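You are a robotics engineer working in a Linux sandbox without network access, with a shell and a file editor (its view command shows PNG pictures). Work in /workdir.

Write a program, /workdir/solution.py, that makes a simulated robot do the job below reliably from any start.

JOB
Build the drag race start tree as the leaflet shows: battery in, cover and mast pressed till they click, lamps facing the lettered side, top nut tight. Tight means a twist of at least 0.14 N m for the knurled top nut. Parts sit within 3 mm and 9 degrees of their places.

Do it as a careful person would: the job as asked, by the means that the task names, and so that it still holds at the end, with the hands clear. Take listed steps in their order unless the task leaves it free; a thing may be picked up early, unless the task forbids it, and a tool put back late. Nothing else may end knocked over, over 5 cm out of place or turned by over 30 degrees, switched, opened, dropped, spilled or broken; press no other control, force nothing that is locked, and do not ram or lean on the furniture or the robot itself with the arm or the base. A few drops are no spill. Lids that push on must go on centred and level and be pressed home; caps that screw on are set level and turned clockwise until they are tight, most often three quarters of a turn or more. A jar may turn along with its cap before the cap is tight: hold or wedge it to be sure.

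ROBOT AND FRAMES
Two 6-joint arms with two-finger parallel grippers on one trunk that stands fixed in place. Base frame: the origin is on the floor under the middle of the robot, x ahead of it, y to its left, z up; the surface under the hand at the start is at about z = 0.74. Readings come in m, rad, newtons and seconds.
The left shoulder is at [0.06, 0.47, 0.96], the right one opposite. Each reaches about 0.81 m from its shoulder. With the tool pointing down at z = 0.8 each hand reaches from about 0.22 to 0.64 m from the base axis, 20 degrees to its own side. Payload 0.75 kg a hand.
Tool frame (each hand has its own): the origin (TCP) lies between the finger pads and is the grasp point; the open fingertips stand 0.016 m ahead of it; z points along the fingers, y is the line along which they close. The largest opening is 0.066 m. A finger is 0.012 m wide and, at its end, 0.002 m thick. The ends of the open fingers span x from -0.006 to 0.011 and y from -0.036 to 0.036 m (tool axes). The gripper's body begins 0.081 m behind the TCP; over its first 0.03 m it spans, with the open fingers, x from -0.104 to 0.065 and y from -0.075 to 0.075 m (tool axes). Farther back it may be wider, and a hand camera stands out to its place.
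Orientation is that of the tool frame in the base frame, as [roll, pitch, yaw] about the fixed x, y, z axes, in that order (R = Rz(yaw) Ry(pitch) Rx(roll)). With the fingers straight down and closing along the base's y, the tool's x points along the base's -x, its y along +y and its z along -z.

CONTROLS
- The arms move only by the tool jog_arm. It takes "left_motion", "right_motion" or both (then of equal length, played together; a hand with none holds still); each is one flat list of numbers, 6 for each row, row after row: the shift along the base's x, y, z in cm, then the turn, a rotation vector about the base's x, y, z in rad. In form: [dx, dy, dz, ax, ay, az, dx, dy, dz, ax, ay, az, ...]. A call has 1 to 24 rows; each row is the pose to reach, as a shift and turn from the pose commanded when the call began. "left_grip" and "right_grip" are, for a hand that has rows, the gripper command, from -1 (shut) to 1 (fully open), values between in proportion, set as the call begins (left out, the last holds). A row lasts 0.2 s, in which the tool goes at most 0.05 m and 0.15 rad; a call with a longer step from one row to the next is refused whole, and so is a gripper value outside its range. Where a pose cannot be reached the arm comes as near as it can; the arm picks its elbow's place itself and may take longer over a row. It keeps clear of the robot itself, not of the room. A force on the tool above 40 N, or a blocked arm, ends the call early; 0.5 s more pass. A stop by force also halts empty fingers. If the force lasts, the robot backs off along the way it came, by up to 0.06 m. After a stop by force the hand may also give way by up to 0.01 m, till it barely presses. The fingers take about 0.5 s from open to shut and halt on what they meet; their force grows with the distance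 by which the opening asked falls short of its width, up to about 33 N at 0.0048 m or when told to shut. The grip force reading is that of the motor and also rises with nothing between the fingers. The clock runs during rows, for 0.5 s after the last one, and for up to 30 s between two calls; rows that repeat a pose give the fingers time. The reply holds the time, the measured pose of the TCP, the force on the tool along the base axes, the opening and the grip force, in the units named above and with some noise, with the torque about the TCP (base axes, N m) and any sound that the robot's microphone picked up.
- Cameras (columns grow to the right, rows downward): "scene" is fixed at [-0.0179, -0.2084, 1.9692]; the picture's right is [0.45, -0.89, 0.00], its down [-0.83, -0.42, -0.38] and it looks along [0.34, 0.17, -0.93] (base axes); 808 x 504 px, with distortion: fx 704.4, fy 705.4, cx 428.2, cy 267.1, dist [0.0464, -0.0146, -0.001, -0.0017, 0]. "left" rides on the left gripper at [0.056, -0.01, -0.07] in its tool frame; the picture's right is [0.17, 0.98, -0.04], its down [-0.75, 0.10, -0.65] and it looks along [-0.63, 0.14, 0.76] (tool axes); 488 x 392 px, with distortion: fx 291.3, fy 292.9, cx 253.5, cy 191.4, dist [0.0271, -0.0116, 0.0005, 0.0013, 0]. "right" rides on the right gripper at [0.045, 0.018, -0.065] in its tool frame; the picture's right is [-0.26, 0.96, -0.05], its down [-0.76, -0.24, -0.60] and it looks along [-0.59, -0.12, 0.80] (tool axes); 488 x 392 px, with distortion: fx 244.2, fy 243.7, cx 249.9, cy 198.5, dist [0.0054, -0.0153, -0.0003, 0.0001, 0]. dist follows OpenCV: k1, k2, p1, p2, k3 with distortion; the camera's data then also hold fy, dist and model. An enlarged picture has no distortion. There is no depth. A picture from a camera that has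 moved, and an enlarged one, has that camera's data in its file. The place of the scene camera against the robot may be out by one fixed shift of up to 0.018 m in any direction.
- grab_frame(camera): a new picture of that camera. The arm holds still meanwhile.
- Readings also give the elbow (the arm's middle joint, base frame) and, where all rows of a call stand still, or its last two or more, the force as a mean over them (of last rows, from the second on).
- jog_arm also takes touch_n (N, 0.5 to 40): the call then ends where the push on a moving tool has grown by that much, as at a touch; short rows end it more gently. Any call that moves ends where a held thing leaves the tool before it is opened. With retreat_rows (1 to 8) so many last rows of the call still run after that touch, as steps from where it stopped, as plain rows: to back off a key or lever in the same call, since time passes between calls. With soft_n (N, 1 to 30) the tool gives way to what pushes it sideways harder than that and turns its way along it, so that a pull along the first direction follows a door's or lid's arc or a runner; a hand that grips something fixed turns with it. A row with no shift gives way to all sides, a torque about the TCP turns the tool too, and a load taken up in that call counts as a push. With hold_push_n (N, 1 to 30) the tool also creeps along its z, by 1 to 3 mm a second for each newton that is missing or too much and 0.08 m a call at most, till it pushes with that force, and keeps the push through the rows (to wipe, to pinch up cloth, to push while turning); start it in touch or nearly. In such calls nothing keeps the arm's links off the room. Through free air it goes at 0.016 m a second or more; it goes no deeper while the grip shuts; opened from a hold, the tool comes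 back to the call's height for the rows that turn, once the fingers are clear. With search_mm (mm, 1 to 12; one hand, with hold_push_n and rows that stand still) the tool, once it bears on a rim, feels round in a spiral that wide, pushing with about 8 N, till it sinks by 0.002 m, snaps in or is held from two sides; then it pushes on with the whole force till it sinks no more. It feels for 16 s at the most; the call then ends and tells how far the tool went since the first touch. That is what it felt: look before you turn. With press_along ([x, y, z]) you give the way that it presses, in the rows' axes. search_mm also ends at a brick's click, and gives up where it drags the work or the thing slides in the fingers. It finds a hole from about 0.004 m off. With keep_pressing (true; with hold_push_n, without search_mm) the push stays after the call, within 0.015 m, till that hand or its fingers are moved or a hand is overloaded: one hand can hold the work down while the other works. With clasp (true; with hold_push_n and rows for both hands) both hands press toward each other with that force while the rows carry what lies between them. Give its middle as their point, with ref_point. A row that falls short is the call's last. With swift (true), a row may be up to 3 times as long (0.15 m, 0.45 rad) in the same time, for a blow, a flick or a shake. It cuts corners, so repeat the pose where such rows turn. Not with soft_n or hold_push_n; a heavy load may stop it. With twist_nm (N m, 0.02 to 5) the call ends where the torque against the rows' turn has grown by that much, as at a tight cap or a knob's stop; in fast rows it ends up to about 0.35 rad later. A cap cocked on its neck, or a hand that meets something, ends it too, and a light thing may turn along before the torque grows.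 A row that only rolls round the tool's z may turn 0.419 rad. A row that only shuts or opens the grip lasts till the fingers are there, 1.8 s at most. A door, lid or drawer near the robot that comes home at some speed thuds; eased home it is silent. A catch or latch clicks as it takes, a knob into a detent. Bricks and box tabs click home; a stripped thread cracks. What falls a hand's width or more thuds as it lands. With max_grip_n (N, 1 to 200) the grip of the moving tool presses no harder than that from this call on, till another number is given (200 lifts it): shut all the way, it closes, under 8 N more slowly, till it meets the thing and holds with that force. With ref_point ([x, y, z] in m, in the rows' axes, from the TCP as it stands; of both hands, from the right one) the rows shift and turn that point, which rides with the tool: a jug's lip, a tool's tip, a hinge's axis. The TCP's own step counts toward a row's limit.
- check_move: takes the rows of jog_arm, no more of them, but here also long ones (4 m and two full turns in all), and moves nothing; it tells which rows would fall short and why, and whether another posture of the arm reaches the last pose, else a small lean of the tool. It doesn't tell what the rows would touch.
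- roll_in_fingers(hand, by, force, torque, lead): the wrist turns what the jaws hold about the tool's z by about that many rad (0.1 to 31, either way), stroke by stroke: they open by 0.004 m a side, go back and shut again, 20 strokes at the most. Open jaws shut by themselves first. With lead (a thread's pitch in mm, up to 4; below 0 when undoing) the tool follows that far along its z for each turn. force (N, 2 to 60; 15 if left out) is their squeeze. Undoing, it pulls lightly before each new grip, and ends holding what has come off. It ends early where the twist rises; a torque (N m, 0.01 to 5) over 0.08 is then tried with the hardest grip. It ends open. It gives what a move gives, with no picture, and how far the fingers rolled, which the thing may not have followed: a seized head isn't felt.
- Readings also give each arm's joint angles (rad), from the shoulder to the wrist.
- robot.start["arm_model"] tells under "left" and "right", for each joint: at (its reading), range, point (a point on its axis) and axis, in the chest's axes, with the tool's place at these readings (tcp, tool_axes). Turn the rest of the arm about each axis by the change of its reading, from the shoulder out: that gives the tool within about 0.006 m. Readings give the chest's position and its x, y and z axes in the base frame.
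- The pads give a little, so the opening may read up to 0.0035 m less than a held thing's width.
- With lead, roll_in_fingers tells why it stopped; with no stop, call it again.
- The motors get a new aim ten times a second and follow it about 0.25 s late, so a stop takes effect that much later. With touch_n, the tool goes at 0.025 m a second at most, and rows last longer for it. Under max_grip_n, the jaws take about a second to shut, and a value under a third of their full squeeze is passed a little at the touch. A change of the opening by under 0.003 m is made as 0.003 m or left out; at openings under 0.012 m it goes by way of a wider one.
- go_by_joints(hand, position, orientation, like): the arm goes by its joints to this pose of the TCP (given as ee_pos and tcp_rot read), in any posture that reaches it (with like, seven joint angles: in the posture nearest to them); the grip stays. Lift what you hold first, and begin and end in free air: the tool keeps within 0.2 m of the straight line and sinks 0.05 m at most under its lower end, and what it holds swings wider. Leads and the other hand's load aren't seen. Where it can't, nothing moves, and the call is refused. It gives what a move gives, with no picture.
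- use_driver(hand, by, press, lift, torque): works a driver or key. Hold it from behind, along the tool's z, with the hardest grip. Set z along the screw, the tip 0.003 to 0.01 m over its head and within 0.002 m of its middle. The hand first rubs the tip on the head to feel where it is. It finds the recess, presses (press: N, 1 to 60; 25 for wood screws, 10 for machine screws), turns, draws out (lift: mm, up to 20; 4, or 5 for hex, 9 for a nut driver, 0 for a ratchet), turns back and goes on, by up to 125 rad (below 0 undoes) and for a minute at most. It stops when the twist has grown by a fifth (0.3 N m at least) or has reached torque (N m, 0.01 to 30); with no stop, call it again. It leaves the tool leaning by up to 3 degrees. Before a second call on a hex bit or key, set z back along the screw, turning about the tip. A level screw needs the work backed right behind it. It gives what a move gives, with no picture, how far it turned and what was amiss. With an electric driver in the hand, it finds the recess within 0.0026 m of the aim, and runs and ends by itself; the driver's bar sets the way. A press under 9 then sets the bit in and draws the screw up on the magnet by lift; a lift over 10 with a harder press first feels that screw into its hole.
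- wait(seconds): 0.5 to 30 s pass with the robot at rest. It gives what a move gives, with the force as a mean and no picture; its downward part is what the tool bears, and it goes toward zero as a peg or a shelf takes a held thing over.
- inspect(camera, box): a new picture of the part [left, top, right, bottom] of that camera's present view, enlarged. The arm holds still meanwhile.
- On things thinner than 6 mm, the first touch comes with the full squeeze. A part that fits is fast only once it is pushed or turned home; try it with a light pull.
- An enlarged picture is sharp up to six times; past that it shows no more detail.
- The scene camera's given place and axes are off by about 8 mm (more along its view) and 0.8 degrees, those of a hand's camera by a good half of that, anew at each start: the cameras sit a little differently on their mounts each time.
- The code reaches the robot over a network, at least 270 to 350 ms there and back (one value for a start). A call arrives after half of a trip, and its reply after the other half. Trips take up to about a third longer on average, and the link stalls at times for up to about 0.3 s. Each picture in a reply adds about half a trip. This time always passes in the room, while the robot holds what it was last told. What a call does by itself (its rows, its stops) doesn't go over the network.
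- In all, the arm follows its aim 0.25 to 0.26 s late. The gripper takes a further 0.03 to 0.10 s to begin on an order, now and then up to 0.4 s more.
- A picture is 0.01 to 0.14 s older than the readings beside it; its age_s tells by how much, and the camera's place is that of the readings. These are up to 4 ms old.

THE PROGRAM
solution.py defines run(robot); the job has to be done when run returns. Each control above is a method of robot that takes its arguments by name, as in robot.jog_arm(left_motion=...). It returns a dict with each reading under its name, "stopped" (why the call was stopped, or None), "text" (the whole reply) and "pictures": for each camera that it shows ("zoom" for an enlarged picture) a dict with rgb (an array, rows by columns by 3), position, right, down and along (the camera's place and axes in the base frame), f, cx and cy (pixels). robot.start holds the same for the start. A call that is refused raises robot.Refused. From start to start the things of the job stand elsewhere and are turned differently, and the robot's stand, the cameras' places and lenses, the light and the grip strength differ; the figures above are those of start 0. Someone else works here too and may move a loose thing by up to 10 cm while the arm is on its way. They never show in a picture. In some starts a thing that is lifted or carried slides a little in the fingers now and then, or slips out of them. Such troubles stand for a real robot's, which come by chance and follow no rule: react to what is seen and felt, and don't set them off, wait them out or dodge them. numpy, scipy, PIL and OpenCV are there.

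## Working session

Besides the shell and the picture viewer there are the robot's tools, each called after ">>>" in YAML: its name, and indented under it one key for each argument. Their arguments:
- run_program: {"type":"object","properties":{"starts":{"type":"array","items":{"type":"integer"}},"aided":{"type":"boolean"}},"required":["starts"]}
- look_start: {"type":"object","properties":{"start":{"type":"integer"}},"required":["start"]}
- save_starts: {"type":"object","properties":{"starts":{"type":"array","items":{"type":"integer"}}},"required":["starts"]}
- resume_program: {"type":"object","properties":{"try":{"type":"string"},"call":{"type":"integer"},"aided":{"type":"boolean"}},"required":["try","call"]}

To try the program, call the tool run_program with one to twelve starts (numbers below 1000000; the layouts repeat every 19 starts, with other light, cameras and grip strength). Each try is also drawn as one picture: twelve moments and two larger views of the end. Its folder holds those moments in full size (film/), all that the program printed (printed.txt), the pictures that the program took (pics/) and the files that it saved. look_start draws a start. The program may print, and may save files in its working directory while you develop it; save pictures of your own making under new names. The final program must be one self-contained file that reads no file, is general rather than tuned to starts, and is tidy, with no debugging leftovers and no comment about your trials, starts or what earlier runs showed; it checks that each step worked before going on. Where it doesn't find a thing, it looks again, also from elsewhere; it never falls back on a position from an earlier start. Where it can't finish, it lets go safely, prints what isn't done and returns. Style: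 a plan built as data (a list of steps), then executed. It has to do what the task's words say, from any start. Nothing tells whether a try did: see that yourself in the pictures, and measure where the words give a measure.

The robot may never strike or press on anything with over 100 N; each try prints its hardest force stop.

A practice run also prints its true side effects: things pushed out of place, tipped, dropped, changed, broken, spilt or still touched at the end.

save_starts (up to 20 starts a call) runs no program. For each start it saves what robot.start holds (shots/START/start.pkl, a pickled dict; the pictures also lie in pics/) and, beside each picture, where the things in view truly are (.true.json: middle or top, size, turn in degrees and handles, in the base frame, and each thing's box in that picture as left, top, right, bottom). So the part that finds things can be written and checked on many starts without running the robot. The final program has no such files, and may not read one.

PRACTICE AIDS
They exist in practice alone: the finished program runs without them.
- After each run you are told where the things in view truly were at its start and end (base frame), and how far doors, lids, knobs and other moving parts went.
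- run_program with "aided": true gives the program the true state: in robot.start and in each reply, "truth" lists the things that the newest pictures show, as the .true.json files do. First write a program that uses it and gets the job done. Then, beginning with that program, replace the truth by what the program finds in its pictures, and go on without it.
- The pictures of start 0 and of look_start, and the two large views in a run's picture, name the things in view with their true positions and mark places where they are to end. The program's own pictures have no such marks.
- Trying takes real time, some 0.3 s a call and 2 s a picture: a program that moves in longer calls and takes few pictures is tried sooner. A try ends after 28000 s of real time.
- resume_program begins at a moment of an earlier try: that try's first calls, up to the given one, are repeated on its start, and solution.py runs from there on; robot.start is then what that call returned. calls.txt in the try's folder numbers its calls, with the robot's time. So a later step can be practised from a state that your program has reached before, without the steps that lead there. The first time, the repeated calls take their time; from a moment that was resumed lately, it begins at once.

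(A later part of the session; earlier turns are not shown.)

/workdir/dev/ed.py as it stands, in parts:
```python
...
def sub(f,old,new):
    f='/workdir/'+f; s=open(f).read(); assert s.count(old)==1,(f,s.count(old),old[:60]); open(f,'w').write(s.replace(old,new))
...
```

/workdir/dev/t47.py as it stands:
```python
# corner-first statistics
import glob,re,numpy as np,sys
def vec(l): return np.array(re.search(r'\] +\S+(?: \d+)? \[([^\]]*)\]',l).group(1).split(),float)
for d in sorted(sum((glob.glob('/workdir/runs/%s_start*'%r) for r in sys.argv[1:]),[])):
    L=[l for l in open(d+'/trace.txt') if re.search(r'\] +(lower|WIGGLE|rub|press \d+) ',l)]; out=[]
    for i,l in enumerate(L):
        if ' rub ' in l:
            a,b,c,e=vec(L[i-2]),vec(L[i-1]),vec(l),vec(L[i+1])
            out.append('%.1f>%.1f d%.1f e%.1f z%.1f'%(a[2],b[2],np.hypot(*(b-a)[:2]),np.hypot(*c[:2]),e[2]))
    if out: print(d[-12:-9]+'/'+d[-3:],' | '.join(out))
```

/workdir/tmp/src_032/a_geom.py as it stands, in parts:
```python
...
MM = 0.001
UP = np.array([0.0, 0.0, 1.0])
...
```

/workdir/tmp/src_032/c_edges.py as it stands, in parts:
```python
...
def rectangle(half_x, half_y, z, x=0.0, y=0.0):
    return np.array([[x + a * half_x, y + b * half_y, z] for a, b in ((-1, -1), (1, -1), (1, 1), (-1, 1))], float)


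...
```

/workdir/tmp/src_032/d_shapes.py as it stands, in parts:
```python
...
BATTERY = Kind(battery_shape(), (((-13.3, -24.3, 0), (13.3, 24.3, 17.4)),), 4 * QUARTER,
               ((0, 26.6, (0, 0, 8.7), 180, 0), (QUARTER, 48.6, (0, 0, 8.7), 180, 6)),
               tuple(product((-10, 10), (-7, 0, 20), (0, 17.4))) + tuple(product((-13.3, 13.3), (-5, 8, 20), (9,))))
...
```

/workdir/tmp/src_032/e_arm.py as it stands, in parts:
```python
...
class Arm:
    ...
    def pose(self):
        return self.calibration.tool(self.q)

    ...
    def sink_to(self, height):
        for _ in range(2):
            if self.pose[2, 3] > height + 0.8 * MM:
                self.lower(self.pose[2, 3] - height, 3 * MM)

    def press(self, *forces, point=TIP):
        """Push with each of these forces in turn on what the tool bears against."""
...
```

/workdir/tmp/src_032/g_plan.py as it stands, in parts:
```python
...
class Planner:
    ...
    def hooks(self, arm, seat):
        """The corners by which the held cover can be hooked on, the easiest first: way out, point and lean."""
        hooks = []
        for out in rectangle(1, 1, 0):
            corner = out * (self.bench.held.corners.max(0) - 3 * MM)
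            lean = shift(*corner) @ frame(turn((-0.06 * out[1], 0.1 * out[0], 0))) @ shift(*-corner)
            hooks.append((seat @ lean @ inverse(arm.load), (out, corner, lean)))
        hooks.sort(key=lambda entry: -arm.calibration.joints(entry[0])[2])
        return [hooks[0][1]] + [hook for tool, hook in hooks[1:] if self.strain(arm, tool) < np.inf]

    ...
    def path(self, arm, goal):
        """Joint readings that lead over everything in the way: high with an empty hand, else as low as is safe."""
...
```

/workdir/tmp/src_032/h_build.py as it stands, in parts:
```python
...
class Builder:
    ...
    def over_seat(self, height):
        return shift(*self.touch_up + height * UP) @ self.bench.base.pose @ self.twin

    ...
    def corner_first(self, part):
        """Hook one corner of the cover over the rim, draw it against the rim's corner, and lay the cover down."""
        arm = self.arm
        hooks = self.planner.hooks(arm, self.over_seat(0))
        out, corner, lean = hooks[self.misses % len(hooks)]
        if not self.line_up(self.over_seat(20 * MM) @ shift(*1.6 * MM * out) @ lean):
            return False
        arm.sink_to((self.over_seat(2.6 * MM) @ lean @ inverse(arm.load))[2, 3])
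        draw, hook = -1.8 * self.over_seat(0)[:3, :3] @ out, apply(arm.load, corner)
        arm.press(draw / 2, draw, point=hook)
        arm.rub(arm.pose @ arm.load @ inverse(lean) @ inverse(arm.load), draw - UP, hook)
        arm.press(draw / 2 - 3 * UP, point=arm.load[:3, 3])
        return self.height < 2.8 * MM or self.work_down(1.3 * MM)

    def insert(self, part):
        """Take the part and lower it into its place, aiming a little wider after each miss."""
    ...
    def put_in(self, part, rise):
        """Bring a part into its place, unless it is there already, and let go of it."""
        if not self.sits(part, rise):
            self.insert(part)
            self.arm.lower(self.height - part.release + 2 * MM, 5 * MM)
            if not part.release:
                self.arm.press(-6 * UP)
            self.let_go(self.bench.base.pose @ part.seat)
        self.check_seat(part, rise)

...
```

```bash
cd /workdir && ls runs/032_start249 && cat runs/032_start249/printed.txt | tail -20; cat dev/hooks.py; python3 dev/t47.py 032
```

```text
calls.txt
dbg_0014_find.jpg
dbg_0021_find.jpg
dbg_0023_find.jpg
dbg_0026_find.jpg
dbg_0035_find.jpg
dbg_0037_find.jpg
dbg_0040_find.jpg
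dbg_0042_refit_cover.jpg
dbg_0051_held.jpg
dbg_0059_refit_cover.jpg
dbg_0062_refit_amber_pod.jpg
dbg_0073_held.jpg
dbg_0080_refit_amber_pod.jpg
dbg_0087_refit_base.jpg
dbg_0100_find.jpg
dbg_0104_refit_amber_pod.jpg
dbg_0113_held.jpg
dbg_0120_refit_amber_pod.jpg
dbg_0127_refit_base.jpg
dbg_0149_refit_base.jpg
dbg_0153_refit_battery.jpg
dbg_0166_held.jpg
dbg_0166_mouth.jpg
dbg_0166_refit_base.jpg
dbg_0178_held.jpg
dbg_0178_mouth.jpg
dbg_0178_refit_base.jpg
dbg_0190_refit_base.jpg
dbg_0190_seat.jpg
dbg_0196_refit_cover.jpg
dbg_0204_held.jpg
dbg_0204_mouth.jpg
dbg_0204_refit_base.jpg
dbg_0223_held.jpg
dbg_0223_mouth.jpg
dbg_0223_refit_base.jpg
dbg_0238_held.jpg
dbg_0238_mouth.jpg
dbg_0238_refit_base.jpg
dbg_0254_held.jpg
dbg_0254_mouth.jpg
dbg_0254_refit_base.jpg
dbg_0268_refit_base.jpg
dbg_0268_seat.jpg
dbg_0284_refit_mast.jpg
dbg_0292_held.jpg
dbg_0292_mouth.jpg
dbg_0292_refit_base.jpg
dbg_0300_held.jpg
dbg_0300_mouth.jpg
dbg_0300_refit_base.jpg
dbg_0308_held.jpg
dbg_0308_mouth.jpg
dbg_0308_refit_base.jpg
dbg_0320_refit_base.jpg
dbg_0320_seat.jpg
dbg_0322_refit_base.jpg
dbg_0339_refit_red_pod.jpg
dbg_0348_held.jpg
dbg_0348_mouth.jpg
dbg_0348_refit_base.jpg
dbg_0363_refit_base.jpg
dbg_0363_seat.jpg
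dbg_0366_refit_green_pod.jpg
dbg_0376_held.jpg
dbg_0376_mouth.jpg
dbg_0376_refit_base.jpg
dbg_0389_refit_base.jpg
dbg_0389_seat.jpg
dbg_0395_refit_amber_pod.jpg
dbg_0403_held.jpg
dbg_0403_mouth.jpg
dbg_0403_refit_base.jpg
dbg_0422_refit_base.jpg
dbg_0422_seat.jpg
dbg_0425_refit_amber_pod.jpg
dbg_0433_held.jpg
dbg_0433_mouth.jpg
dbg_0433_refit_base.jpg
dbg_0447_refit_base.jpg
dbg_0447_seat.jpg
dbg_0450_refit_amber_pod.jpg
dbg_0460_held.jpg
dbg_0460_mouth.jpg
dbg_0460_refit_base.jpg
dbg_0475_refit_base.jpg
dbg_0475_seat.jpg
dbg_0482_refit_white_pod.jpg
dbg_0495_held.jpg
dbg_0495_mouth.jpg
dbg_0495_refit_base.jpg
dbg_0508_refit_base.jpg
dbg_0508_seat.jpg
dbg_0511_refit_nut.jpg
dbg_0519_held.jpg
dbg_0519_mouth.jpg
dbg_0519_refit_base.jpg
dbg_0541_mouth.jpg
dbg_0541_refit_base.jpg
dbg_0577_mouth.jpg
dbg_0577_refit_base.jpg
dbg_0612_mouth.jpg
dbg_0612_refit_base.jpg
dbg_0646_mouth.jpg
dbg_0646_refit_base.jpg
dbg_0679_mouth.jpg
dbg_0679_refit_base.jpg
dbg_0709_mouth.jpg
dbg_0709_refit_base.jpg
dbg_0740_refit_base.jpg
dbg_0740_seat.jpg
film
film.png
log.pkl
pics
printed.txt
solution.py
start.pkl
states.pkl
trace.txt
[743] END real 3570 s cpu 241 s

# ---------------- dev hooks (not in the final program)
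import pickle as _pk, time as _time, os as _os, traceback as _tb, copy as _copy
np.set_printoptions(precision=2,suppress=True,linewidth=170)
_R=[None]; _B=[None]; _ST={}; _OUT=[None]; _print=print; _SUM=[]
RESUME=globals().get('RESUME')
def _state():
    b=_B[0]; P=b.bench.parts
    def enc(v):
        if isinstance(v,Part): return ('@part',P.index(v))
        if isinstance(v,Arm): return ('@arm',b.arms.index(v))
        if isinstance(v,Move): return ('@move',{k:enc(x) for k,x in v.__dict__.items()})
        if isinstance(v,Kind): return ('@kind',[p.kind for p in P].index(v))
        if isinstance(v,list): return [enc(x) for x in v]
        if isinstance(v,tuple): return tuple(enc(x) for x in v)
        return v.copy() if isinstance(v,np.ndarray) and v.size<700 else v
    return [{k:enc(v) for k,v in o.__dict__.items() if not isinstance(v,(Link,Bench,Planner,Chain,Calibration,Shape,_Rec)) and k not in('start','readings','twins','corners','boxes','first_views','skin')} for o in _objs(b)]
def _objs(b): return [b,b.link,b.bench,b.planner,*b.arms,*[a.calibration for a in b.arms],*b.bench.parts]
def _restore(b,st):
    P=list(b.bench.parts); A=list(b.arms)
    def dec(v):
        if isinstance(v,tuple) and len(v)==2 and isinstance(v[0],str) and v[0][:1]=='@':
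            return P[v[1]] if v[0]=='@part' else A[v[1]] if v[0]=='@arm' else P[v[1]].kind if v[0]=='@kind' else Move(**{'fits':True,**{k:dec(x) for k,x in v[1].items()}})
        if isinstance(v,list): return [dec(x) for x in v]
        if isinstance(v,tuple): return tuple(dec(x) for x in v)
        return v
    for o,d in zip(_objs(b),st): o.__dict__.update({k:dec(v) for k,v in d.items()})
    for p in P: p.resize(p.scale)
class _Rec:
    def __init__(s,robot):
        s.robot=robot; s.log=[]; s.start=robot.start; s.Refused=robot.Refused; s.n0=0; s.add('start',{},robot.start); s.truth=[]
    def add(s,name,kw,r):
        q={k:v for k,v in r.items() if k!='pictures'}
        q['pictures']={c:{k:v for k,v in p.items() if k!='rgb'} for c,p in r.get('pictures',{}).items()}
        s.log.append((name,kw,q))
    def __getattr__(s,name):
        def f(**kw):
            if _B[0] and hasattr(_B[0],'move'): _ST.setdefault(N(),_state())
            r=getattr(s.robot,name)(**kw); s.add(name,kw,r)
            if name=='inspect' and r.get('truth'): s.truth=r['truth']
            if name!='inspect':
                ex=[l for l in r['text'].split('\n') if not l.startswith(('time:','left_','right_','chest ','left joints allow','right joints allow','stops so far'))]
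                if ex or r['stopped']: say(f'   !{name}:',r['stopped'],'|',' / '.join(ex)[:400])
            return r
        return f
def N(): return len(_R[0].log)-1+_R[0].n0
def say(*a): _print(f'[{N()}]',*a,file=_OUT[0],flush=True)
def print(*a):
    say('PRINT',*a)
    import sys; e=sys.exc_info()[1]
    if e is not None and not isinstance(e,Trouble): say('PRINT CRASH: CRASH',_tb.format_exc())
    if a[0].startswith(('END','Not done')): _print(f'[{N()}]',a[0][:50])
def mmr(g): return np.round(np.r_[g[:3]*1000,np.degrees(g[3:])],1)
def draw(view,items,name):
    im=view.rgb[:,:,::-1].copy()
    for (sh,pose,bl),col in zip(items,((255,0,255),(255,255,0),(0,255,0))):
        pts=apply(pose,sh.seen(view.eye,pose,bl)[:,:3]); pts=pts[view.shows(pts)]
        for p in view.project(pts): cv2.circle(im,tuple(np.round(p*16).astype(int).tolist()),11,col,-1,cv2.LINE_AA,4)
    cv2.imwrite(f'dbg_{N():04d}_{name}.jpg',im,[cv2.IMWRITE_JPEG_QUALITY,90])
def _wrap(cls,name,after=None,before=None):
    if not hasattr(cls,name): return
    old=getattr(cls,name)
    def f(self,*a,**k):
        c=before(self,*a,**k) if before else None
        r=old(self,*a,**k)
        if after: after(self,r,c,*a,**k)
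        return r
    setattr(cls,name,f)
_fit=fit; _F=[]
_bf=best_fit; _INB=[0]
def fit(*a,**k):
    r=_fit(*a,**k)
    if not _INB[0]: _F.append((r,a[0],a[1])); del _F[:-12]
    return r
def best_fit(*a,**k):
    _INB[0]=1; r=_bf(*a,**k); _INB[0]=0; _F.append((r,a[0],a[1])); del _F[:-12]; return r
def _fs(): return ' '.join('%.2f/%d'%(r.share,r.count) for r,_,_ in _F)
def _dr(name):
    if _F:
        r,S,sh=max(_F,key=lambda e:e[0].share); draw(S[-1][0],[(sh,r.pose,S[-1][1])],name.replace(' ','_'))
def _pre(x): _F.clear(); return x
def _desc(m): return None if m is None else '%s %s w%d tilt%d%s cost%.1f'%(m.part.name,m.arm.name,m.width*1000/m.part.scale,round(np.degrees(np.pi-tilt_of(m.grasp))),'L' if (m.grasp!=m.hold).any() else '',m.cost)
_wrap(Calibration,'learn',before=lambda s,q,t:say('    learn',mmr(gap(s.tool(q),t)),'unc %.1f'%(s.uncertainty(q)*1000)))
_wrap(Bench,'refit',lambda s,r,c,arm,p,*a,**k:(say('  refit',p.name,r,_fs(),mmr(gap(c,p.pose)) if p.pose is not None else None),_dr('refit_'+p.name)),lambda s,arm,p,*a,**k:_pre(p.pose))
_wrap(Bench,'refit_held',lambda s,r,c,arm,*a:(say('  held',s.held.name,_fs(),mmr(gap(c,arm.load))),_dr('held')),lambda s,arm,*a:_pre(arm.load))
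_wrap(Bench,'mouth_error',lambda s,r,c,*a:(say('  mouth',_fs(),np.round(r*1000,1)),_dr('mouth')),lambda s,*a:_pre(s.base.pose))
_wrap(Bench,'find_in_seat',lambda s,r,c,arm,p,*a:(say('  SEAT',p.name,_fs(),None if r is None else mmr(gap(s.base.pose@p.seat,r))),_dr('seat')),lambda s,*a:_pre(0))
_wrap(Bench,'calibrate_camera',lambda s,r,c,arm:say('  mount',arm.name,_fs(),mmr(gap(c,arm.mount))),lambda s,arm:_pre(arm.mount))
_wrap(Bench,'_candidates',lambda s,r,c,v,p,*a:say('  cand',p.name,' '.join('%.2f/%d'%(x.share,x.count) for x in r)))
_wrap(Bench,'find',lambda s,r,c,v,*a,**k:(say('find: missing',[p.name for p in s.missing()],'scale %.3f'%s.base.scale),draw(v,[(sum((p.shape.placed(p.pose) for p in s.standing()),Shape()),np.eye(4),())],'find')))
_wrap(Builder,'take_hold',lambda s,r,c,m:say('gripped w %.1f'%(m.arm.width*1000),m.arm.reading('grip_force')),lambda s,m:say('PICK',_desc(m)))
_wrap(Builder,'set_down',before=lambda s,g:say('SETDOWN',s.bench.held.name,mmr(gap(s.bench.held.pose,g))))
_wrap(Builder,'press_home',before=lambda s,p:say('PRESSHOME'))
_wrap(Arm,'drag',lambda s,r,c,w:say('  dragged',mmr(gap(c,s.pose)),s.reading('ft_force')),lambda s,w:(say('DRAG',w*1000),s.pose)[1])
_wrap(Builder,'turn_nut',lambda s,r,c,be:say('  TWIST %.2f'%r,be,'idle %.2f'%np.median(s.moments[:60] or [0]),np.array(s.moments[max(c,len(s.moments)-12):]) if r>0.08 else ''),lambda s,be:len(s.moments))
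_wrap(Builder,'search',before=lambda s,*a:say('SEARCH'))
_IN=[0]
def _hb(s,*a,**k): _IN[0]=1; _F.clear(); return N()
def _ha(s,r,c,goal,point=TIP,*a,**k): _IN[0]=0; say('  home_in',N()-c,'calls',mmr(gap(goal@shift(*point),s.pose@shift(*point))))
_wrap(Arm,'home_in',_ha,_hb)
def _sl(s,r,c,*a,**k):
    b=_B[0]
    if not _IN[0] and b.bench.held is not None and hasattr(b,'twin') and b.bench.base.pose is not None:
        g=gap(b.over_seat(0),s.pose@s.load)
        if norm(g[:2])<0.02 and c!='press 0': say('    ',c,mmr(g),'F',s.reading('ft_force'),'w %.1f'%(s.width*1000))
    elif c.startswith('press') and int(c[6:])>9: say('    ',c,np.round((apply(s.pose,TIP)-b.over_seat(0)[:3,3])*1000,1),'F',s.reading('ft_force'),'w %.1f'%(s.width*1000))
_wrap(Arm,'rub',lambda s,r,c,*a,**k:_sl(s,r,'rub'))
_wrap(Arm,'lower',_sl,lambda s,*a,**k:'lower')
_wrap(Arm,'press',_sl,lambda s,f,*a,**k:'WIGGLE' if a else 'press %d'%-f[2])
_wrap(Builder,'__init__',before=lambda s,*a:_B.__setitem__(0,s))
_co=carry_out
def carry_out(b,step):
    say('=====',step.task,'t=%.0f'%b.link.readings['time']); _ST[N()]=_state(); return _co(b,step)
_run=run
def run(robot):
    _OUT[0]=open('trace.txt','w'); _R[0]=R=_Rec(robot); t0=_time.time()
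    try:
        if RESUME:
            d,R.n0=RESUME; R.start=_pk.load(open(f'/workdir/runs/{d}/start.pkl','rb')); plan=make_plan()
            b=Builder(R,[s.part for s in plan if s.part]); _restore(b,_pk.load(open(f'/workdir/runs/{d}/states.pkl','rb'))[R.n0])
            L=_pk.load(open(f'/workdir/runs/{d}/log.pkl','rb')); b.link.readings=robot.start if 'left_ee_pos' in robot.start else [r for _,_,r in L[:R.n0+1] if 'left_ee_pos' in r][-1]
            experiment(b,plan)
        else: _run(R)
    except Exception: say(_tb.format_exc()); raise
    finally:
        print('END real %.0f s cpu %.0f s'%(_time.time()-t0,_time.process_time()),'pics',sum(n=='inspect' for n,_,_ in R.log))
        _pk.dump(R.log,open('log.pkl','wb')); _pk.dump(_ST,open('states.pkl','wb')); _pk.dump(R.start,open('start.pkl','wb'))
032/206 9.6>10.2 d1.8 e1.9 z6.8 | 6.0>5.1 d2.9 e0.9 z3.4
032/240 5.9>6.0 d1.2 e0.9 z1.4
032/241 5.5>6.0 d3.9 e1.2 z1.3
032/242 5.2>5.6 d2.1 e1.7 z1.4
032/243 6.3>7.7 d3.9 e2.4 z1.7
032/244 6.2>5.7 d2.8 e1.1 z5.2
032/245 5.6>6.4 d4.9 e1.6 z0.9
032/246 5.6>8.1 d3.0 e1.7 z1.9
032/247 5.4>8.2 d6.8 e4.7 z4.2 | 6.3>7.7 d6.6 e5.9 z4.4 | 6.6>6.7 d2.7 e4.0 z4.8 | 7.9>7.8 d4.5 e5.5 z4.9 | 6.0>7.4 d5.9 e5.2 z4.6 | 6.5>6.6 d1.9 e0.6 z0.2
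032/248 4.6>5.5 d4.5 e1.5 z0.6
032/249 6.3>7.5 d4.9 e3.8 z4.6 | 7.4>8.2 d5.3 e5.2 z4.9 | 6.3>5.3 d2.3 e3.8 z4.3 | 6.4>5.3 d2.8 e1.7 z2.1
032/250 5.4>5.8 d2.0 e1.0 z0.5
```

```bash
cd /workdir && cat src/f_bench.py
```

```text
# ---------------------------------------------------------------- the bench: what lies where
# The world frame is the mat's: z up from its surface, x along its grid and away from the robot.

TABLE_GUESS = 0.74
WORK_AREA = np.array(list(product(np.linspace(0.2, 0.65, 16), np.linspace(-0.46, 0.44, 31), (0.02,))))
MAT_SIZE = np.array([0.294, 0.544])
MAT_RIM = 22 * MM               # from the outermost crossings of the grid to the mat's edge
TABLE = np.eye(4), ((-1, -1, -1), (1, 1, 0))
THROAT = 91 * MM                # how far the mast may pass the underside of a held pod


class Part:
    """One thing of the kit: its seat on the base and the height there at which it first meets the tree, in mm."""

    def __init__(self, name, kind, tint=None, seat=(0, 0, 0), mouth=0.0):
        self.name, self.kind, self.tint = name, kind, tint
        self.nominal_seat, self.nominal_entry = np.array(seat) * MM, (mouth - seat[2]) * MM
        self.pose = None
        self.seen_tint = np.zeros(3)
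        self.seated = False
        self.resize(1.0)

    def resize(self, scale):
        self.scale = scale
        self.shape = self.kind.shape.placed(scale=scale)
        self.boxes = np.array(self.kind.boxes) * MM * scale
        self.seat, self.entry = shift(*self.nominal_seat * scale), self.nominal_entry * scale
        self.release = max(0.0, self.entry - THROAT)
        self.corners = np.array(list(product(*zip(self.boxes[:, 0].min(0), self.boxes[:, 1].max(0)))))
        self.middle, self.skin = self.boxes[0].mean(0), self.shape.rows[self.shape.rows[:, 10] == 0, :3]
        self.twins = np.array([upright((0, 0, 0), yaw) for yaw in np.arange(0, 6.28, max(self.kind.period, np.pi / 6))])

    @property
    def place(self):
        return apply(self.pose, self.middle)

    def lowest(self, pose):
        return apply(pose, self.skin)[:, 2].min()

    def rests(self):
        """The poses in which it can lie on the table with its middle over the origin; upright first."""
        turns = [(0, 0, 0), (QUARTER, 0, 0), (np.pi, 0, 0), (0, QUARTER, 0), (-QUARTER, 0, 0), (0, -QUARTER, 0)]
        return [self.lying(turn(vector), (0, 0)) for vector in turns[:{MAST: 2, NUT: 3, COVER: 4}.get(self.kind)]]

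    def period(self, rest):
        return self.kind.period if abs(rest[2, 2]) > 0.99 else 2 * np.pi

    def both_ways(self, pose):
        """The pose and, unless that makes no difference, the same turned end for end."""
        place = apply(pose, self.middle)
        return [upright(place, flip) @ shift(*-place) @ pose for flip in np.arange(0, self.period(pose) - 0.001, np.pi)]

    def lying(self, axes, spot):
        return frame(axes, np.r_[spot - (axes @ self.middle)[:2], -(self.corners @ axes[2]).min()])


def grey_of(view, bare):
    return np.median(view.colours(bare) if len(bare) else view.rgb.reshape(-1, 3), 0)


def tint_at(view, part, pose, blockers=()):
    """The colour of a part's paint against the mat's grey, as a vector that grows with saturation."""
    points = np.array(part.kind.paint).reshape(-1, 3) * MM * part.scale
    points = apply(pose, points[~hidden(apply(inverse(pose), view.eye), points, part.shape.solids, -0.2 * MM)])
    points = points[view.shows(points) & ~hidden(view.eye, points, blockers, MM)]
    if not len(points):
        return np.zeros(3)
    tints = np.log((view.colours(points) + 20) / (view.cache["grey"] + 20))
    tints -= tints.mean(1, keepdims=True)
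    return tints[np.argsort(norm(tints))[len(tints) // 2:]].mean(0)


def tint_match(tint, name):
    """Above zero where a measured tint is the named colour."""
    along = tint @ TINTS[name]
    return 0.12 - norm(tint) if name == "white" else along - 2 * norm(tint - along * np.array(TINTS[name])) - 0.04


def part_spheres(part, pose):
    """Small spheres that fill a part's boxes."""
    points = [list(product(*(np.linspace(a + 2 * MM, b - 2 * MM, 2 + int((b - a) / 0.02)) for a, b in box.T)))
              for box in part.boxes]
    points = apply(pose, np.vstack(points))
    return np.c_[points, np.full(len(points), 2 * MM)]


class Obstacles:
    """Boxes, each given by a pose and its two corners in that pose's frame."""

    def __init__(self, boxes):
        self.into = np.array([inverse(pose @ shift(*np.mean(corners, 0))) for pose, corners in boxes])
        self.halves = np.array([np.ptp(corners, axis=0) / 2 for _, corners in boxes])

    def distance(self, points):
        local = (points @ self.into[:, :3, :3].reshape(-1, 3).T).reshape(points.shape[:-1] + (-1, 3))
        beyond = np.abs(local + self.into[:, :3, 3]) - self.halves
        return (norm(np.maximum(beyond, 0)) + np.minimum(beyond.max(-1), 0)).min(-1)

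    def room(self, arm, q, spheres):
        """For each posture, the gap that is left round the forearm and the spheres that ride with the tool."""
        elbows, wrists, tools = arm.calibration.links(q)
        centres = spheres[:, :3] @ np.swapaxes(tools[:, :3, :3], 1, 2) + tools[:, None, :3, 3]
        return np.minimum((self.distance(centres) - spheres[:, 3]).min(1),
                          self.distance(np.linspace(elbows, wrists, 8)).min(0) - 50 * MM)


class Bench:
    """Finds the mat and the parts on it, and keeps track of them."""

    def __init__(self, link, arms, parts):
        self.link, self.arms = link, arms
        self.base, self.block = Part("base", BASE, "amber"), Part("mast holder", BLOCK)
        self.parts = [self.base, self.block, *parts]
        self.mast = next(part for part in parts if part.kind is MAST)
        self.held = None
        self.sized = False
        self.refuted = []      # (kind, pose) of finds that a closer look did not bear out
        self.first_views = self.first_poses = None      # the scene camera's, and the parts' before the work
        self.bare = np.zeros((0, 3))              # the grid's crossings that have been seen
        self.low = self.high = np.zeros(2)        # and the corners of the mat as far as they tell
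        self.scene_given = View(link.start["pictures"]["scene"]).given
        self._set_stand(shift(z=-TABLE_GUESS))

    def _set_stand(self, stand):
        self.stand, self.scene = stand, stand @ self.scene_given
        for arm in self.arms:
            arm.calibration.stand = stand

    def standing(self, *but):
        return [part for part in self.parts if part.pose is not None and part is not self.held and part not in but]

    def tree(self):
        return [part for part in self.parts if part.seated or part is self.base]

    def whole(self, part):
        """The parts that move as one with this one, each with its pose in this one's frame."""
        if part is self.block and self.in_holder():
            return [(part, np.eye(4)), (self.mast, inverse(part.pose) @ self.mast.pose)]
        return [(other, other.seat) for other in self.tree()] if part is self.base else [(part, np.eye(4))]

    def in_holder(self):
        return {self.block, self.mast} <= set(self.standing()) and norm((self.block.place - self.mast.place)[:2]) < 5 * MM

    def shape_of(self, part):
        return sum((other.shape.placed(pose) for other, pose in self.whole(part)), Shape())

    def put(self, part, pose):
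        for other, within in self.whole(part):
            other.pose = None if pose is None else pose @ within

    def forget(self, part):
        self.refuted.append((part.kind, part.pose))
        self.put(part, None)

    def missing(self):
        return [part for part in self.parts if part.pose is None and not part.seated]

    def things(self, *but):
        return sum((part.shape.placed(part.pose) for part in self.standing(*but)), Shape())

    def solids(self, *but):
        return self.things(*but).solids

    # ---- the scene camera

    def _scene_views(self, points):
        """The scene camera's whole view and enlarged tiles that cover the points."""
        whole = self.link.picture("scene", self.scene)
        pixels = whole.project(points[whole.shows(points)])
        size = whole.size * np.clip(whole.pixels_per_mm(points.mean(0)) / 2.2, 1 / 6, 1) / 1.15
        counts = np.ceil(np.ptp(pixels, axis=0) / size / 1.08).astype(int)
        views = [whole]
        for corner in product(*map(np.linspace, pixels.min(0), pixels.max(0) - size, counts)):
            if ((pixels >= corner) & (pixels <= corner + size)).all(1).sum() > 2:
                rays = whole.rays(np.array([corner, corner + size]))
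                views.append(self.link.picture("scene", self.scene, apply(self.scene, rays)))
        return views

    def find_mat(self):
        """Lay the world frame on the mat's grid; gives an overhead view of the mat."""
        views = self._scene_views(WORK_AREA)
        lines = [np.concatenate(part) for part in zip(*map(grid_lines, views[1:]))]
        found = grid_pose(lines, upright((0, 0, 0), -grid_heading(lines, self.scene)) @ self.scene)
        if found is None:
            raise Trouble("the mat is not to be seen")
        stand, middle = found @ inverse(self.scene_given), np.array([0.4, 0, TABLE_GUESS])
        self._set_stand(upright(apply(stand, middle), yaw_of(stand)) @ shift(*-middle))
        self.scene = found
        for view in views:
            view.pose = self.scene
        self.first_views = views
        return self.overview(views)

    @property
    def unseen(self):
        """How much of the mat's depth and width has not been seen yet."""
        return np.maximum(MAT_SIZE - (self.high - self.low), 0)

    @property
    def area(self):
        """The part of the table on which things are looked for."""
        return self.low - self.unseen - (0.02, 0.11), self.high + self.unseen + (0.0, 0.01)

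    def overview(self, views=None):
        if views is None:
            views = self._scene_views(np.array(list(product(*np.linspace(*self.area, 12).T, (0.0, 0.08)))))
        if self.unseen.max() > 5 * MM:
            table = (0.05, -0.6), (0.8, 0.65)
            self.bare = np.unique(np.vstack([self.bare, bare_mat(overhead(views, *table), *table)]), axis=0)
            if not len(self.bare):
                raise Trouble("the mat is not to be seen")
            self.low, self.high = self.bare.min(0)[:2] - MAT_RIM, self.bare.max(0)[:2] + MAT_RIM
        view = overhead(views, self.area[0] - 0.06, self.area[1] + 0.12)
        view.cache["grey"] = grey_of(view, self.bare[views[0].shows(self.bare)])
        return view

    # ---- finding parts in an overhead view

    def _ground(self, part):
        return Obstacles([TABLE] + [(other.pose, box) for other in self.standing(part) for box in other.boxes])

    def _believable(self, view, part, fits, least):
        """Those of the fits that may well be the part, each at a place of its own, the best first."""
        ground, best = self._ground(part), []
        for one in sorted(fits, key=merit, reverse=True):
            by_shape = part.kind is POD or not part.tint or (one.share > 0.72 and one.count > 180)
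            if (one.share > least and one.count > 30 and ground.distance(apply(one.pose, part.skin)).min() > -4 * MM
                    and (by_shape or tint_at(view, part, one.pose) @ TINTS[part.tint] > 0.12)
                    and sum(kind is part.kind and norm((pose - one.pose)[:3, 3]) < 8 * MM for kind, pose in self.refuted) < 2
                    and all(norm(apply(one.pose - other.pose, part.middle)) > 0.02 for other in best)):
                best.append(one)
        return best

    def _candidates(self, view, part, rests, wanted, effort):
        """Fits of a part that rests on the table, at the likeliest free places."""
        ground, sights, shape = self._ground(part), [(view, self.solids())], self.shape_of(part)
        found = []
        for rest in rests:
            tried = []
            for _, pose in sweep(view, part.shape, rest, *self.area, part.period(rest)):
                place = apply(pose, part.middle)
                if ground.distance(place) > 3 * MM and all(norm(place - other) > 0.018 for other in tried):
                    tried.append(place)
                    found += [fit(sights, shape, start, ON_TABLE if self.sized else ANY_SIZE, reaches=WIDE_REACHES)
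                              for start in part.both_ways(pose)]
                if len(tried) > wanted + 3:
                    break
        found = [one for one in found if one.pose[2, 2] > 0.9 or one.share > 0.72]
        return self._believable(view, part, found, 0.4 if len(self.whole(part)) > 1 else 0.65 - 0.05 * effort)

    def _fallen(self, view, part, least=0.55):
        """Fits of a part on any face, level or propped up, near its place or where the view shows something unaccounted for."""
        ground, sights = self._ground(part), [(view, self.solids(part))]
        strange = view.masked(~view.near(self.things(part).seen(view.eye, np.eye(4))[:, :3], 3))
        pixels = list(busiest(strange, 3)) if part.pose is None else [view.project(part.place)]
        beyond = max(norm(part.corners - part.middle).max() - 0.035, 0)
        found = []
        for face, loose in product(part.rests(), (ON_TABLE, LEANING)):
            leans = [lean for lean in lattice(0.8, 0.27) if np.count_nonzero(lean) == (loose is LEANING)]
            guesses = []
            for pixel, lean in product(pixels, leans):
                rest = part.lying(turn(lean) @ face[:3, :3], (0, 0))
                spot = view.on_level(pixel, apply(rest, part.middle)[2])[:2]
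                guesses += sweep(strange, part.shape, rest, spot - beyond, spot + beyond, part.period(rest))[:1]
            for _, guess in sorted(guesses, key=lambda entry: -entry[0])[:3]:
                for start in part.both_ways(guess):
                    pose = fit([(view, ())], part.shape, start, loose, reaches=WIDE_REACHES).pose
                    sight = view.eye - apply(pose, part.middle)
                    lifts = np.outer(np.arange(-0.02, 0.06, MM), sight / sight[2])
                    free = ground.distance(apply(pose, part.skin) + lifts[:, None]).min(1) > -0.5 * MM
                    for lift in lifts[1:][free[1:] > free[:-1]]:
                        found.append(fit(sights, part.shape, shift(*lift) @ pose, loose))
                        skin = apply(found[-1].pose, part.skin)
                        propped = (ground.distance(skin) < np.minimum(skin[:, 2] - MM, 5 * MM)) | (skin[:, 0] > self.high[0])
                        found[-1].share -= (loose is LEANING) * (0.05 if propped.any() else 0.25)
        return self._believable(view, part, found, least)

    def find(self, view, effort=0, fallen=False):
        """Look for the missing parts: upright, with more effort on any face, or however they may have fallen."""
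        for kind in (POD, BASE, COVER, BLOCK, BATTERY, NUT, MAST):
            wanted = [part for part in self.missing() if part.kind is kind]
            if wanted and kind is MAST and self.block.pose is not None and self._holds_mast(view, self.block.pose):
                self.mast.pose = self.block.pose @ shift(z=BLOCK_FLOOR * MM * self.block.scale)
            elif wanted and (effort or kind is not MAST):
                self._find_kind(view, wanted, effort, fallen)

    def _find_kind(self, view, wanted, effort, fallen):
        part = wanted[0]
        found = self._candidates(view, part, part.rests()[:1], len(wanted), effort)
        if found and not self.sized and part.kind is POD and self._take_size(view, found):
            return self._find_kind(view, wanted, effort, fallen)
        if effort and part.kind not in (BASE, BLOCK) and (part.kind is NUT or sum(one.share > 0.8 for one in found) < len(wanted)):
            found += self._fallen(view, part) if fallen else self._candidates(view, part, part.rests()[1:], len(wanted), effort)
            found = self._believable(view, part, found, 0)
        if part.kind is BLOCK and not effort:
            found = [one for one in found if self._holds_mast(view, one.pose)]
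        if found and part.kind is POD:
            self.name_pods(wanted, [(one.pose, tint_at(view, part, one.pose)) for one in found[:len(wanted)]])
        elif found:
            self.put(part, found[0].pose)

    def _take_size(self, view, pods):
        """All parts are made to one scale; measure it on those of the pods that are seen best."""
        measured = []
        for pod in pods:
            fits = [(fit([(view, ())], POD.shape.placed(scale=scale), pod.pose, ANY_SIZE, reaches=WIDE_REACHES), scale)
                    for scale in np.linspace(0.91, 1.09, 7)]
            measured.append(max((found.share, found.scale * scale) for found, scale in fits))
        shares, scales = np.array(measured).T
        self.sized = shares.max() > 0.75
        for part in self.parts if self.sized else ():
            part.resize(float(np.median(scales[shares > shares.max() - 0.12])))
        return self.sized

    @staticmethod
    def name_pods(pods, sightings):
        """Share out (pose, tint) pairs among the pods by their colours; a tie changes nothing."""
        scores = np.array([[tint_match(tint, pod.tint) + 1e-3 * (pose is pod.pose) for pose, tint in sightings]
                           for pod in pods])
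        for pod, one in zip(*linear_sum_assignment(scores, maximize=True)):
            pods[pod].pose, pods[pod].seen_tint = sightings[one] if scores[pod, one] > -0.25 else (None, np.zeros(3))

    def _holds_mast(self, view, holder):
        pose = holder @ shift(z=BLOCK_FLOOR * MM * self.block.scale)
        sights = [(view, self.solids() + self.block.shape.placed(holder).solids)]
        return fit(sights, self.mast.shape, pose, (MM, MM, FIXED, 0.01, 0.01, 0.02, FIXED)).share > 0.35

    def review(self, effort):
        """Look anew for what is missing or no longer lies where it did; what is merely hidden keeps its place."""
        view = self.overview()
        if self.first_poses:
            kit = np.vstack([apply(pose, part.skin) for part, pose in self.first_poses])
            view = view.masked(new_edges(view, self.overview(self.first_views)) | view.near(kit, 12))
        doubted = [(part, part.pose) for part in self.standing(self.block, *self.tree()) if
                   fit([(view, self.solids(part))], part.shape, part.pose, ON_TABLE, reaches=WIDE_REACHES).share < 0.5]
        for part, _ in doubted:
            part.pose = None
        if doubted:
            self.find(view)
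        for part, pose in doubted:
            if part.pose is None:
                part.pose = pose
        self.find(view, effort, fallen=bool(self.first_poses))

    # ---- the hand cameras

    def calibrate_camera(self, arm):
        """Find how the camera sits on the hand from the fingertips in its pictures."""
        sights = []
        for width in (36 * MM, FULL_WIDTH):
            arm.grip(width, rows=2)
            view = arm.picture(apply(arm.pose, rectangle(22, width / MM / 2 + 18, 5) * MM))
            view.pose = arm.mount
            sights.append((view, finger_shape(arm.width)))
        axes = arm.mount[:3, :3].T
        offsets = np.vstack([lattice(15 * MM, MM, *axes[:2]) + axes[2] * depth for depth in np.linspace(-18, 18, 13) * MM])
        scores = sum(matches(view, shape, np.eye(4), offsets, 1.0, count=60) for view, shape in sights)
        found = fit([(view, ()) for view, _ in sights], [shape for _, shape in sights], shift(*offsets[scores.argmax()]),
                    CAMERA_SLACK, prior=np.eye(4))
        if found.share > 0.5:
            arm.mount, arm.mount_known = inverse(found.pose) @ arm.mount, True

    def look(self, arm):
        """A picture of the hand's camera, placed by the mat's grid."""
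        if not arm.mount_known and self.held is None:
            self.calibrate_camera(arm)
        view, mat = arm.picture(), (self.low - self.unseen, self.high + self.unseen)
        bare = self.bare[view.shows(self.bare) & ~hidden(view.eye, self.bare, self.in_hand_solids(arm), 0)]
        found = grid_pose(grid_lines(view, *mat), view.pose)
        if found is None and len(bare) > 30:
            nearest = bare[np.argsort(norm(bare - view.eye))[:150]]
            found = grid_pose(grid_lines(arm.picture(nearest), *mat), view.pose)
        if found is not None:
            self._take_bearing(arm, view, found)
        view.cache["grey"] = grey_of(view, bare)
        return view

    def _take_bearing(self, arm, view, over_grid):
        """Tell the grid's cell by the things in view, and let the arm's calibration learn from the camera's pose."""
        expected, view.pose = view.pose, over_grid
        doubt = arm.calibration.uncertainty(arm.q) + 2.5 * MM
        things, blockers = self.things(), self.in_hand_solids(arm)
        crowded = view.shows(things.seen(view.eye, np.eye(4), blockers)[:, :3]).sum() > 800
        cells = lattice(0.06 if crowded else min(2.5 * doubt, 0.06), GRID)
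        scores = matches(view, things, np.eye(4), cells, 1.2, blockers, 300)
        best = np.argmax(scores - np.minimum(0.02 * (norm((view.eye - cells - expected[:3, 3])[:, :2]) / doubt) ** 2, 0.3))
        view.pose = shift(*-cells[best]) @ over_grid
        surprise = gap(expected, view.pose)
        if norm(surprise[:2]) > 5 * doubt or abs(surprise[2]) > 3 * doubt or norm(surprise[3:]) > 15 * doubt:
            if not crowded or scores[best] < 0.55:
                view.pose = expected
                return
            arm.calibration.samples.clear()
        arm.calibration.learn(arm.q, view.pose @ inverse(arm.mount))

    def in_hand_solids(self, arm, *but):
        shape = finger_solids(arm.width)
        if self.held is not None and self.held not in but:
            shape += self.held.shape.placed(arm.load)
        return shape.placed(arm.pose).solids

    def sights(self, arm, views, *but):
        blockers = self.in_hand_solids(arm, *but) + self.solids(*but)
        return [(view, blockers) for view in views]

    def refit(self, arm, part, views):
        """Put right the pose of a thing that lies about where it is expected; it is forgotten if it is not there."""
        if part is self.mast and self.in_holder():
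            part = self.block
        members = [other for other, _ in self.whole(part)]
        shape, sights = self.shape_of(part), self.sights(arm, views, *members)
        ways = part.both_ways(part.pose) if part.kind in (POD, MAST) else [part.pose]
        starts = list(ways)
        for reach, swing in ((12 * MM, 0.1), (25 * MM, 0.6)):
            starts += [seek(views[0], shape, start, reach, swing, blockers=sights[0][1]) for start in ways]
            found = best_fit(sights, shape, starts, ON_TABLE)
            if found.share > (0.5 if part is self.base else 0.7):
                break
        if part is self.base and found.count < 40:
            return False
        if part is not self.base and found.share < (0.85 if tilt_of(part.pose) > 0.1 else 0.6):
            tipped = [] if part is self.block else self._fallen(self.overview(views[:1]), part, max(found.share, 0.55))
            rivals = [best_fit(sights, shape, [one.pose], LEANING if one is found else ON_TABLE) for one in (found, *tipped)]
            found = max(found, *rivals, key=lambda one: one.share + 0.05 * (one is found))
        if found.share < (0.35 if len(members) > 1 else 0.52):
            self.forget(part)
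            return False
        self.put(part, found.pose)
        if part.kind is POD:
            part.seen_tint = max(part.seen_tint, tint_at(views[0], part, part.pose, sights[0][1]), key=norm)
            pods = [pod for pod in self.standing() if pod.kind is POD and not pod.seated]
            self.name_pods(pods, [(pod.pose, pod.seen_tint) for pod in pods])
        return part.pose is not None

    def refit_held(self, arm, views):
        """Measure how the held part sits in the fingers."""
        part, tool = self.held, arm.pose
        sights, starts = self.sights(arm, views, part), [tool @ arm.load]
        loose, axes = (3 * MM, 0.5 * MM, 2 * MM, 0.02, 0.05, 0.02, FIXED), tool[:3, :3]
        if part.kind is MAST:      # too slim for its turn to be seen, and so long that a slight lean matters
            loose = loose[:5] + (FIXED, FIXED)
            axes = np.c_[unit(np.cross(tool[:3, 1], starts[0][:3, 2])), tool[:3, 1], starts[0][:3, 2]]
            starts += [tool @ frame(turn((lean, 0, 0)), TIP) @ shift(*-TIP) @ arm.load for lean in (-0.018, 0.018)]
        found = best_fit(sights, part.shape, starts, loose, axes, starts[0])
        for reach, swing in ((18 * MM, 0.5), (4 * MM, 0.25), (35 * MM, 0.8)):
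            slid = [seek(views[0], part.shape, start, reach, swing, tool[:3, [2, 0, 1]], sights[0][1]) for start in starts]
            slid = best_fit(sights, part.shape, slid, loose, axes)
            if slid.share > found.share + 0.08:
                found = slid
            if found.share > 0.6:
                break
        if found.share > 0.45:
            arm.load = inverse(tool) @ found.pose

    def mouth(self, part):
        """The tree, in the base's frame, with only those edges that lie round the place where the part goes in."""
        shape = self.shape_of(self.base)
        away = shape.rows[:, :3] - part.seat[:3, 3] - part.entry * UP
        shape.rows = shape.rows[(norm(away[:, :2]) < norm(part.corners[0, :2]) + 13 * MM) & (away[:, 2] > -25 * MM)]
        return shape

    def mouth_error(self, arm, part, views):
        """How far the place where the part goes in lies from where the tree's pose has it."""
        found = best_fit(self.sights(arm, views, *self.tree()), self.mouth(part), [self.base.pose],
                         (2 * MM, 2 * MM, 0.15 * MM, FIXED, FIXED, 0.03, FIXED), prior=self.base.pose)
        place = part.seat[:3, 3] + part.entry * UP
        return (apply(found.pose, place) - apply(self.base.pose, place)) * (found.share > 0.4)

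    def find_in_seat(self, arm, part, views):
        """The pose of a part that was let go in or over its seat, or None if it is not to be seen there."""
        seat, sights = self.base.pose @ part.seat, self.sights(arm, views, part)
        loose = (2 * MM,) * 3 + (0.03,) * 3 + (FIXED,)
        found = best_fit(sights, part.shape, [seat, shift(z=4 * MM) @ seat], loose)
        if found.share < 0.7:
            rises = np.outer(np.arange(0, part.entry + 2 * MM, MM), UP)
            caught = shift(*rises[matches(views[0], part.shape, seat, rises, 1.2, sights[0][1]).argmax()]) @ seat
            askew = seek(views[0], part.shape, shift(z=part.entry) @ seat, 15 * MM, 0.4, blockers=sights[0][1])
            other = best_fit(sights, part.shape, [caught, askew], LEANING)
            found = other if other.share > found.share + 0.1 else found
        return found.pose if found.share > 0.5 else None
```

```bash
cd /workdir && cat dev/ed.py && python3 - <<'EOF'
import sys; sys.path.insert(0,'dev')
from ed import *
sub('src/g_plan.py','''        """The corners by which the held cover can be hooked on, the easiest first: way out, point and lean."""
        hooks = []
        for out in rectangle(1, 1, 0):
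''','''        """The corners by which the held cover can be hooked on, the easiest first: way out, point and lean.

        They are those at the front, from where the cover can only push the battery against its back wall.
        """
        hooks = []
        for out in sorted(rectangle(1, 1, 0), key=lambda out: self.bench.base.pose[:3, 1] @ seat[:3, :3] @ out)[:2]:
''')
sub('src/h_build.py','''        arm.sink_to((self.over_seat(2.6 * MM) @ lean''','''        arm.sink_to((self.over_seat(1.6 * MM) @ lean''')
sub('src/h_build.py','''        arm.press(draw / 2, draw, point=hook)
''','''        arm.press(draw / 2 - UP, draw - UP, point=hook)
''')
sub('src/h_build.py','''            if not part.release:
                self.arm.press(-6 * UP)
''','''            if part.kind is BATTERY:
                self.arm.press(3 * self.bench.base.pose[:3, 1] - UP)
            if not part.release:
                self.arm.press(-6 * UP)
''')
EOF
grep -h "SEAT battery" runs/03[12]_*/trace.txt | head -30
```

```text
# tiny edit helper: sub(file, old, new); between(file, start, end, new) replaces from start up to (not incl.) end
def sub(f,old,new):
    f='/workdir/'+f; s=open(f).read(); assert s.count(old)==1,(f,s.count(old),old[:60]); open(f,'w').write(s.replace(old,new))
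def between(f,a,b,new):
    f='/workdir/'+f; s=open(f).read(); assert s.count(a)==1,(f,s.count(a),a); i=s.index(a); j=len(s) if b is None else s.index(b,i+1); open(f,'w').write(s[:i]+new+s[j:]); return s[i:j]
[137]   SEAT battery 0.82/465 [-0.3  0.3  0.8 -0.4  0.7 -0.1]
[70]   SEAT battery 0.81/455 [-0.6 -0.2 -0.5  0.4 -0.2  0.1]
[108]   SEAT battery 0.70/457 0.75/456 [-2.5 -0.   0.9  0.3  1.6  0. ]
[139]   SEAT battery 0.50/462 0.74/433 [-3.8 -0.7  1.8  2.6  1.9 -0.1]
[166]   SEAT battery 0.76/466 [ 0.8  0.3  0.7  0.4 -1.4 -0. ]
[96]   SEAT battery 0.74/472 [ 0.1 -0.1  1.9 -1.6 -1.3  0.2]
[66]   SEAT battery 0.79/466 [0.2 0.3 0.4 0.6 0.2 0.1]
[114]   SEAT battery 0.79/466 [ 0.3  0.5 -0.2 -0.  -0.1  0.2]
[143]   SEAT battery 0.77/434 [-0.3  0.1  1.8 -1.4  1.7 -0.1]
[207]   SEAT battery 0.90/433 [ 0.3  0.5  0.3 -0.2 -1.3 -0.3]
[64]   SEAT battery 0.82/445 [-0.4 -1.3  2.5 -0.6 -0.4  0.5]
[138]   SEAT battery 0.83/466 [-0.  -0.3  0.9 -0.1 -0.5 -0. ]
[91]   SEAT battery 0.79/422 [ 0.6  0.1  0.3 -0.3 -0.3 -0.1]
[86]   SEAT battery 0.91/422 [-0.3  0.4  0.2 -0.1  0.  -0.1]
[129]   SEAT battery 0.83/425 [ 0.3  0.6  1.  -0.1  0.3 -0.5]
[159]   SEAT battery 0.89/417 [-0.7 -0.6  0.9 -0.7  0.4  0. ]
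[69]   SEAT battery 0.77/440 [-0.4 -0.3  0.3  0.2 -0.8  0. ]
[177]   SEAT battery 0.88/424 [-0.3  0.3 -0.4 -1.1  0.1  0.1]
[135]   SEAT battery 0.78/424 [ 0.6  0.4 -0.  -0.9 -0.8  0. ]
[85]   SEAT battery 0.86/471 [-0.9  0.2  0.2 -0.1 -0.1 -0.2]
[70]   SEAT battery 0.72/450 [-0.6 -0.1 -0.8 -0.4 -1.3 -0.3]
[190]   SEAT battery 0.60/449 0.87/412 [-1.4  0.4 -0.5 -0.7 -1.1 -0.2]
[191]   SEAT battery 0.87/422 [-0.   0.5 -0.7 -0.2 -0.3  0. ]
```

```bash
cd /workdir && python3 - <<'EOF'
import sys; sys.path.insert(0,'dev')
from ed import *
sub('src/h_build.py','''            if part.kind is BATTERY:
                self.arm.press(3 * self.bench.base.pose[:3, 1] - UP)
''','')
EOF
dev/build.sh && python3 -c "import ast;ast.parse(open('solution.py').read())" && diff -r src tmp/src_032; grep -n "def rectangle" -A4 src/*.py
```

```text
diff -r src/g_plan.py tmp/src_032/g_plan.py
337,340c337
<         """The corners by which the held cover can be hooked on, the easiest first: way out, point and lean.
< 
<         They are those at the front, from where the cover can only push the battery against its back wall.
<         """
---
>         """The corners by which the held cover can be hooked on, the easiest first: way out, point and lean."""
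342c339
<         for out in sorted(rectangle(1, 1, 0), key=lambda out: self.bench.base.pose[:3, 1] @ seat[:3, :3] @ out)[:2]:
---
>         for out in rectangle(1, 1, 0):
diff -r src/h_build.py tmp/src_032/h_build.py
224c224
<         arm.sink_to((self.over_seat(1.6 * MM) @ lean @ inverse(arm.load))[2, 3])
---
>         arm.sink_to((self.over_seat(2.6 * MM) @ lean @ inverse(arm.load))[2, 3])
226c226
<         arm.press(draw / 2 - UP, draw - UP, point=hook)
---
>         arm.press(draw / 2, draw, point=hook)
src/c_edges.py:61:def rectangle(half_x, half_y, z, x=0.0, y=0.0):
src/c_edges.py-62-    return np.array([[x + a * half_x, y + b * half_y, z] for a, b in ((-1, -1), (1, -1), (1, 1), (-1, 1))], float)
src/c_edges.py-63-
src/c_edges.py-64-
src/c_edges.py-65-def circle(radius, z, sides=24):
```

```bash
cd /workdir && ls runs | tail -5 && diff -rq src tmp/src_032; grep -c "dev hooks" solution.py; grep -n "1.6 \* MM" solution.py
```

```text
032_start246
032_start247
032_start248
032_start249
032_start250
Files src/g_plan.py and tmp/src_032/g_plan.py differ
Files src/h_build.py and tmp/src_032/h_build.py differ
1
574:    sizes = np.repeat([1.6 * MM, 0.06], 3)
2189:        if not self.line_up(self.over_seat(20 * MM) @ shift(*1.6 * MM * out) @ lean):
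2191:        arm.sink_to((self.over_seat(1.6 * MM) @ lean @ inverse(arm.load))[2, 3])
```

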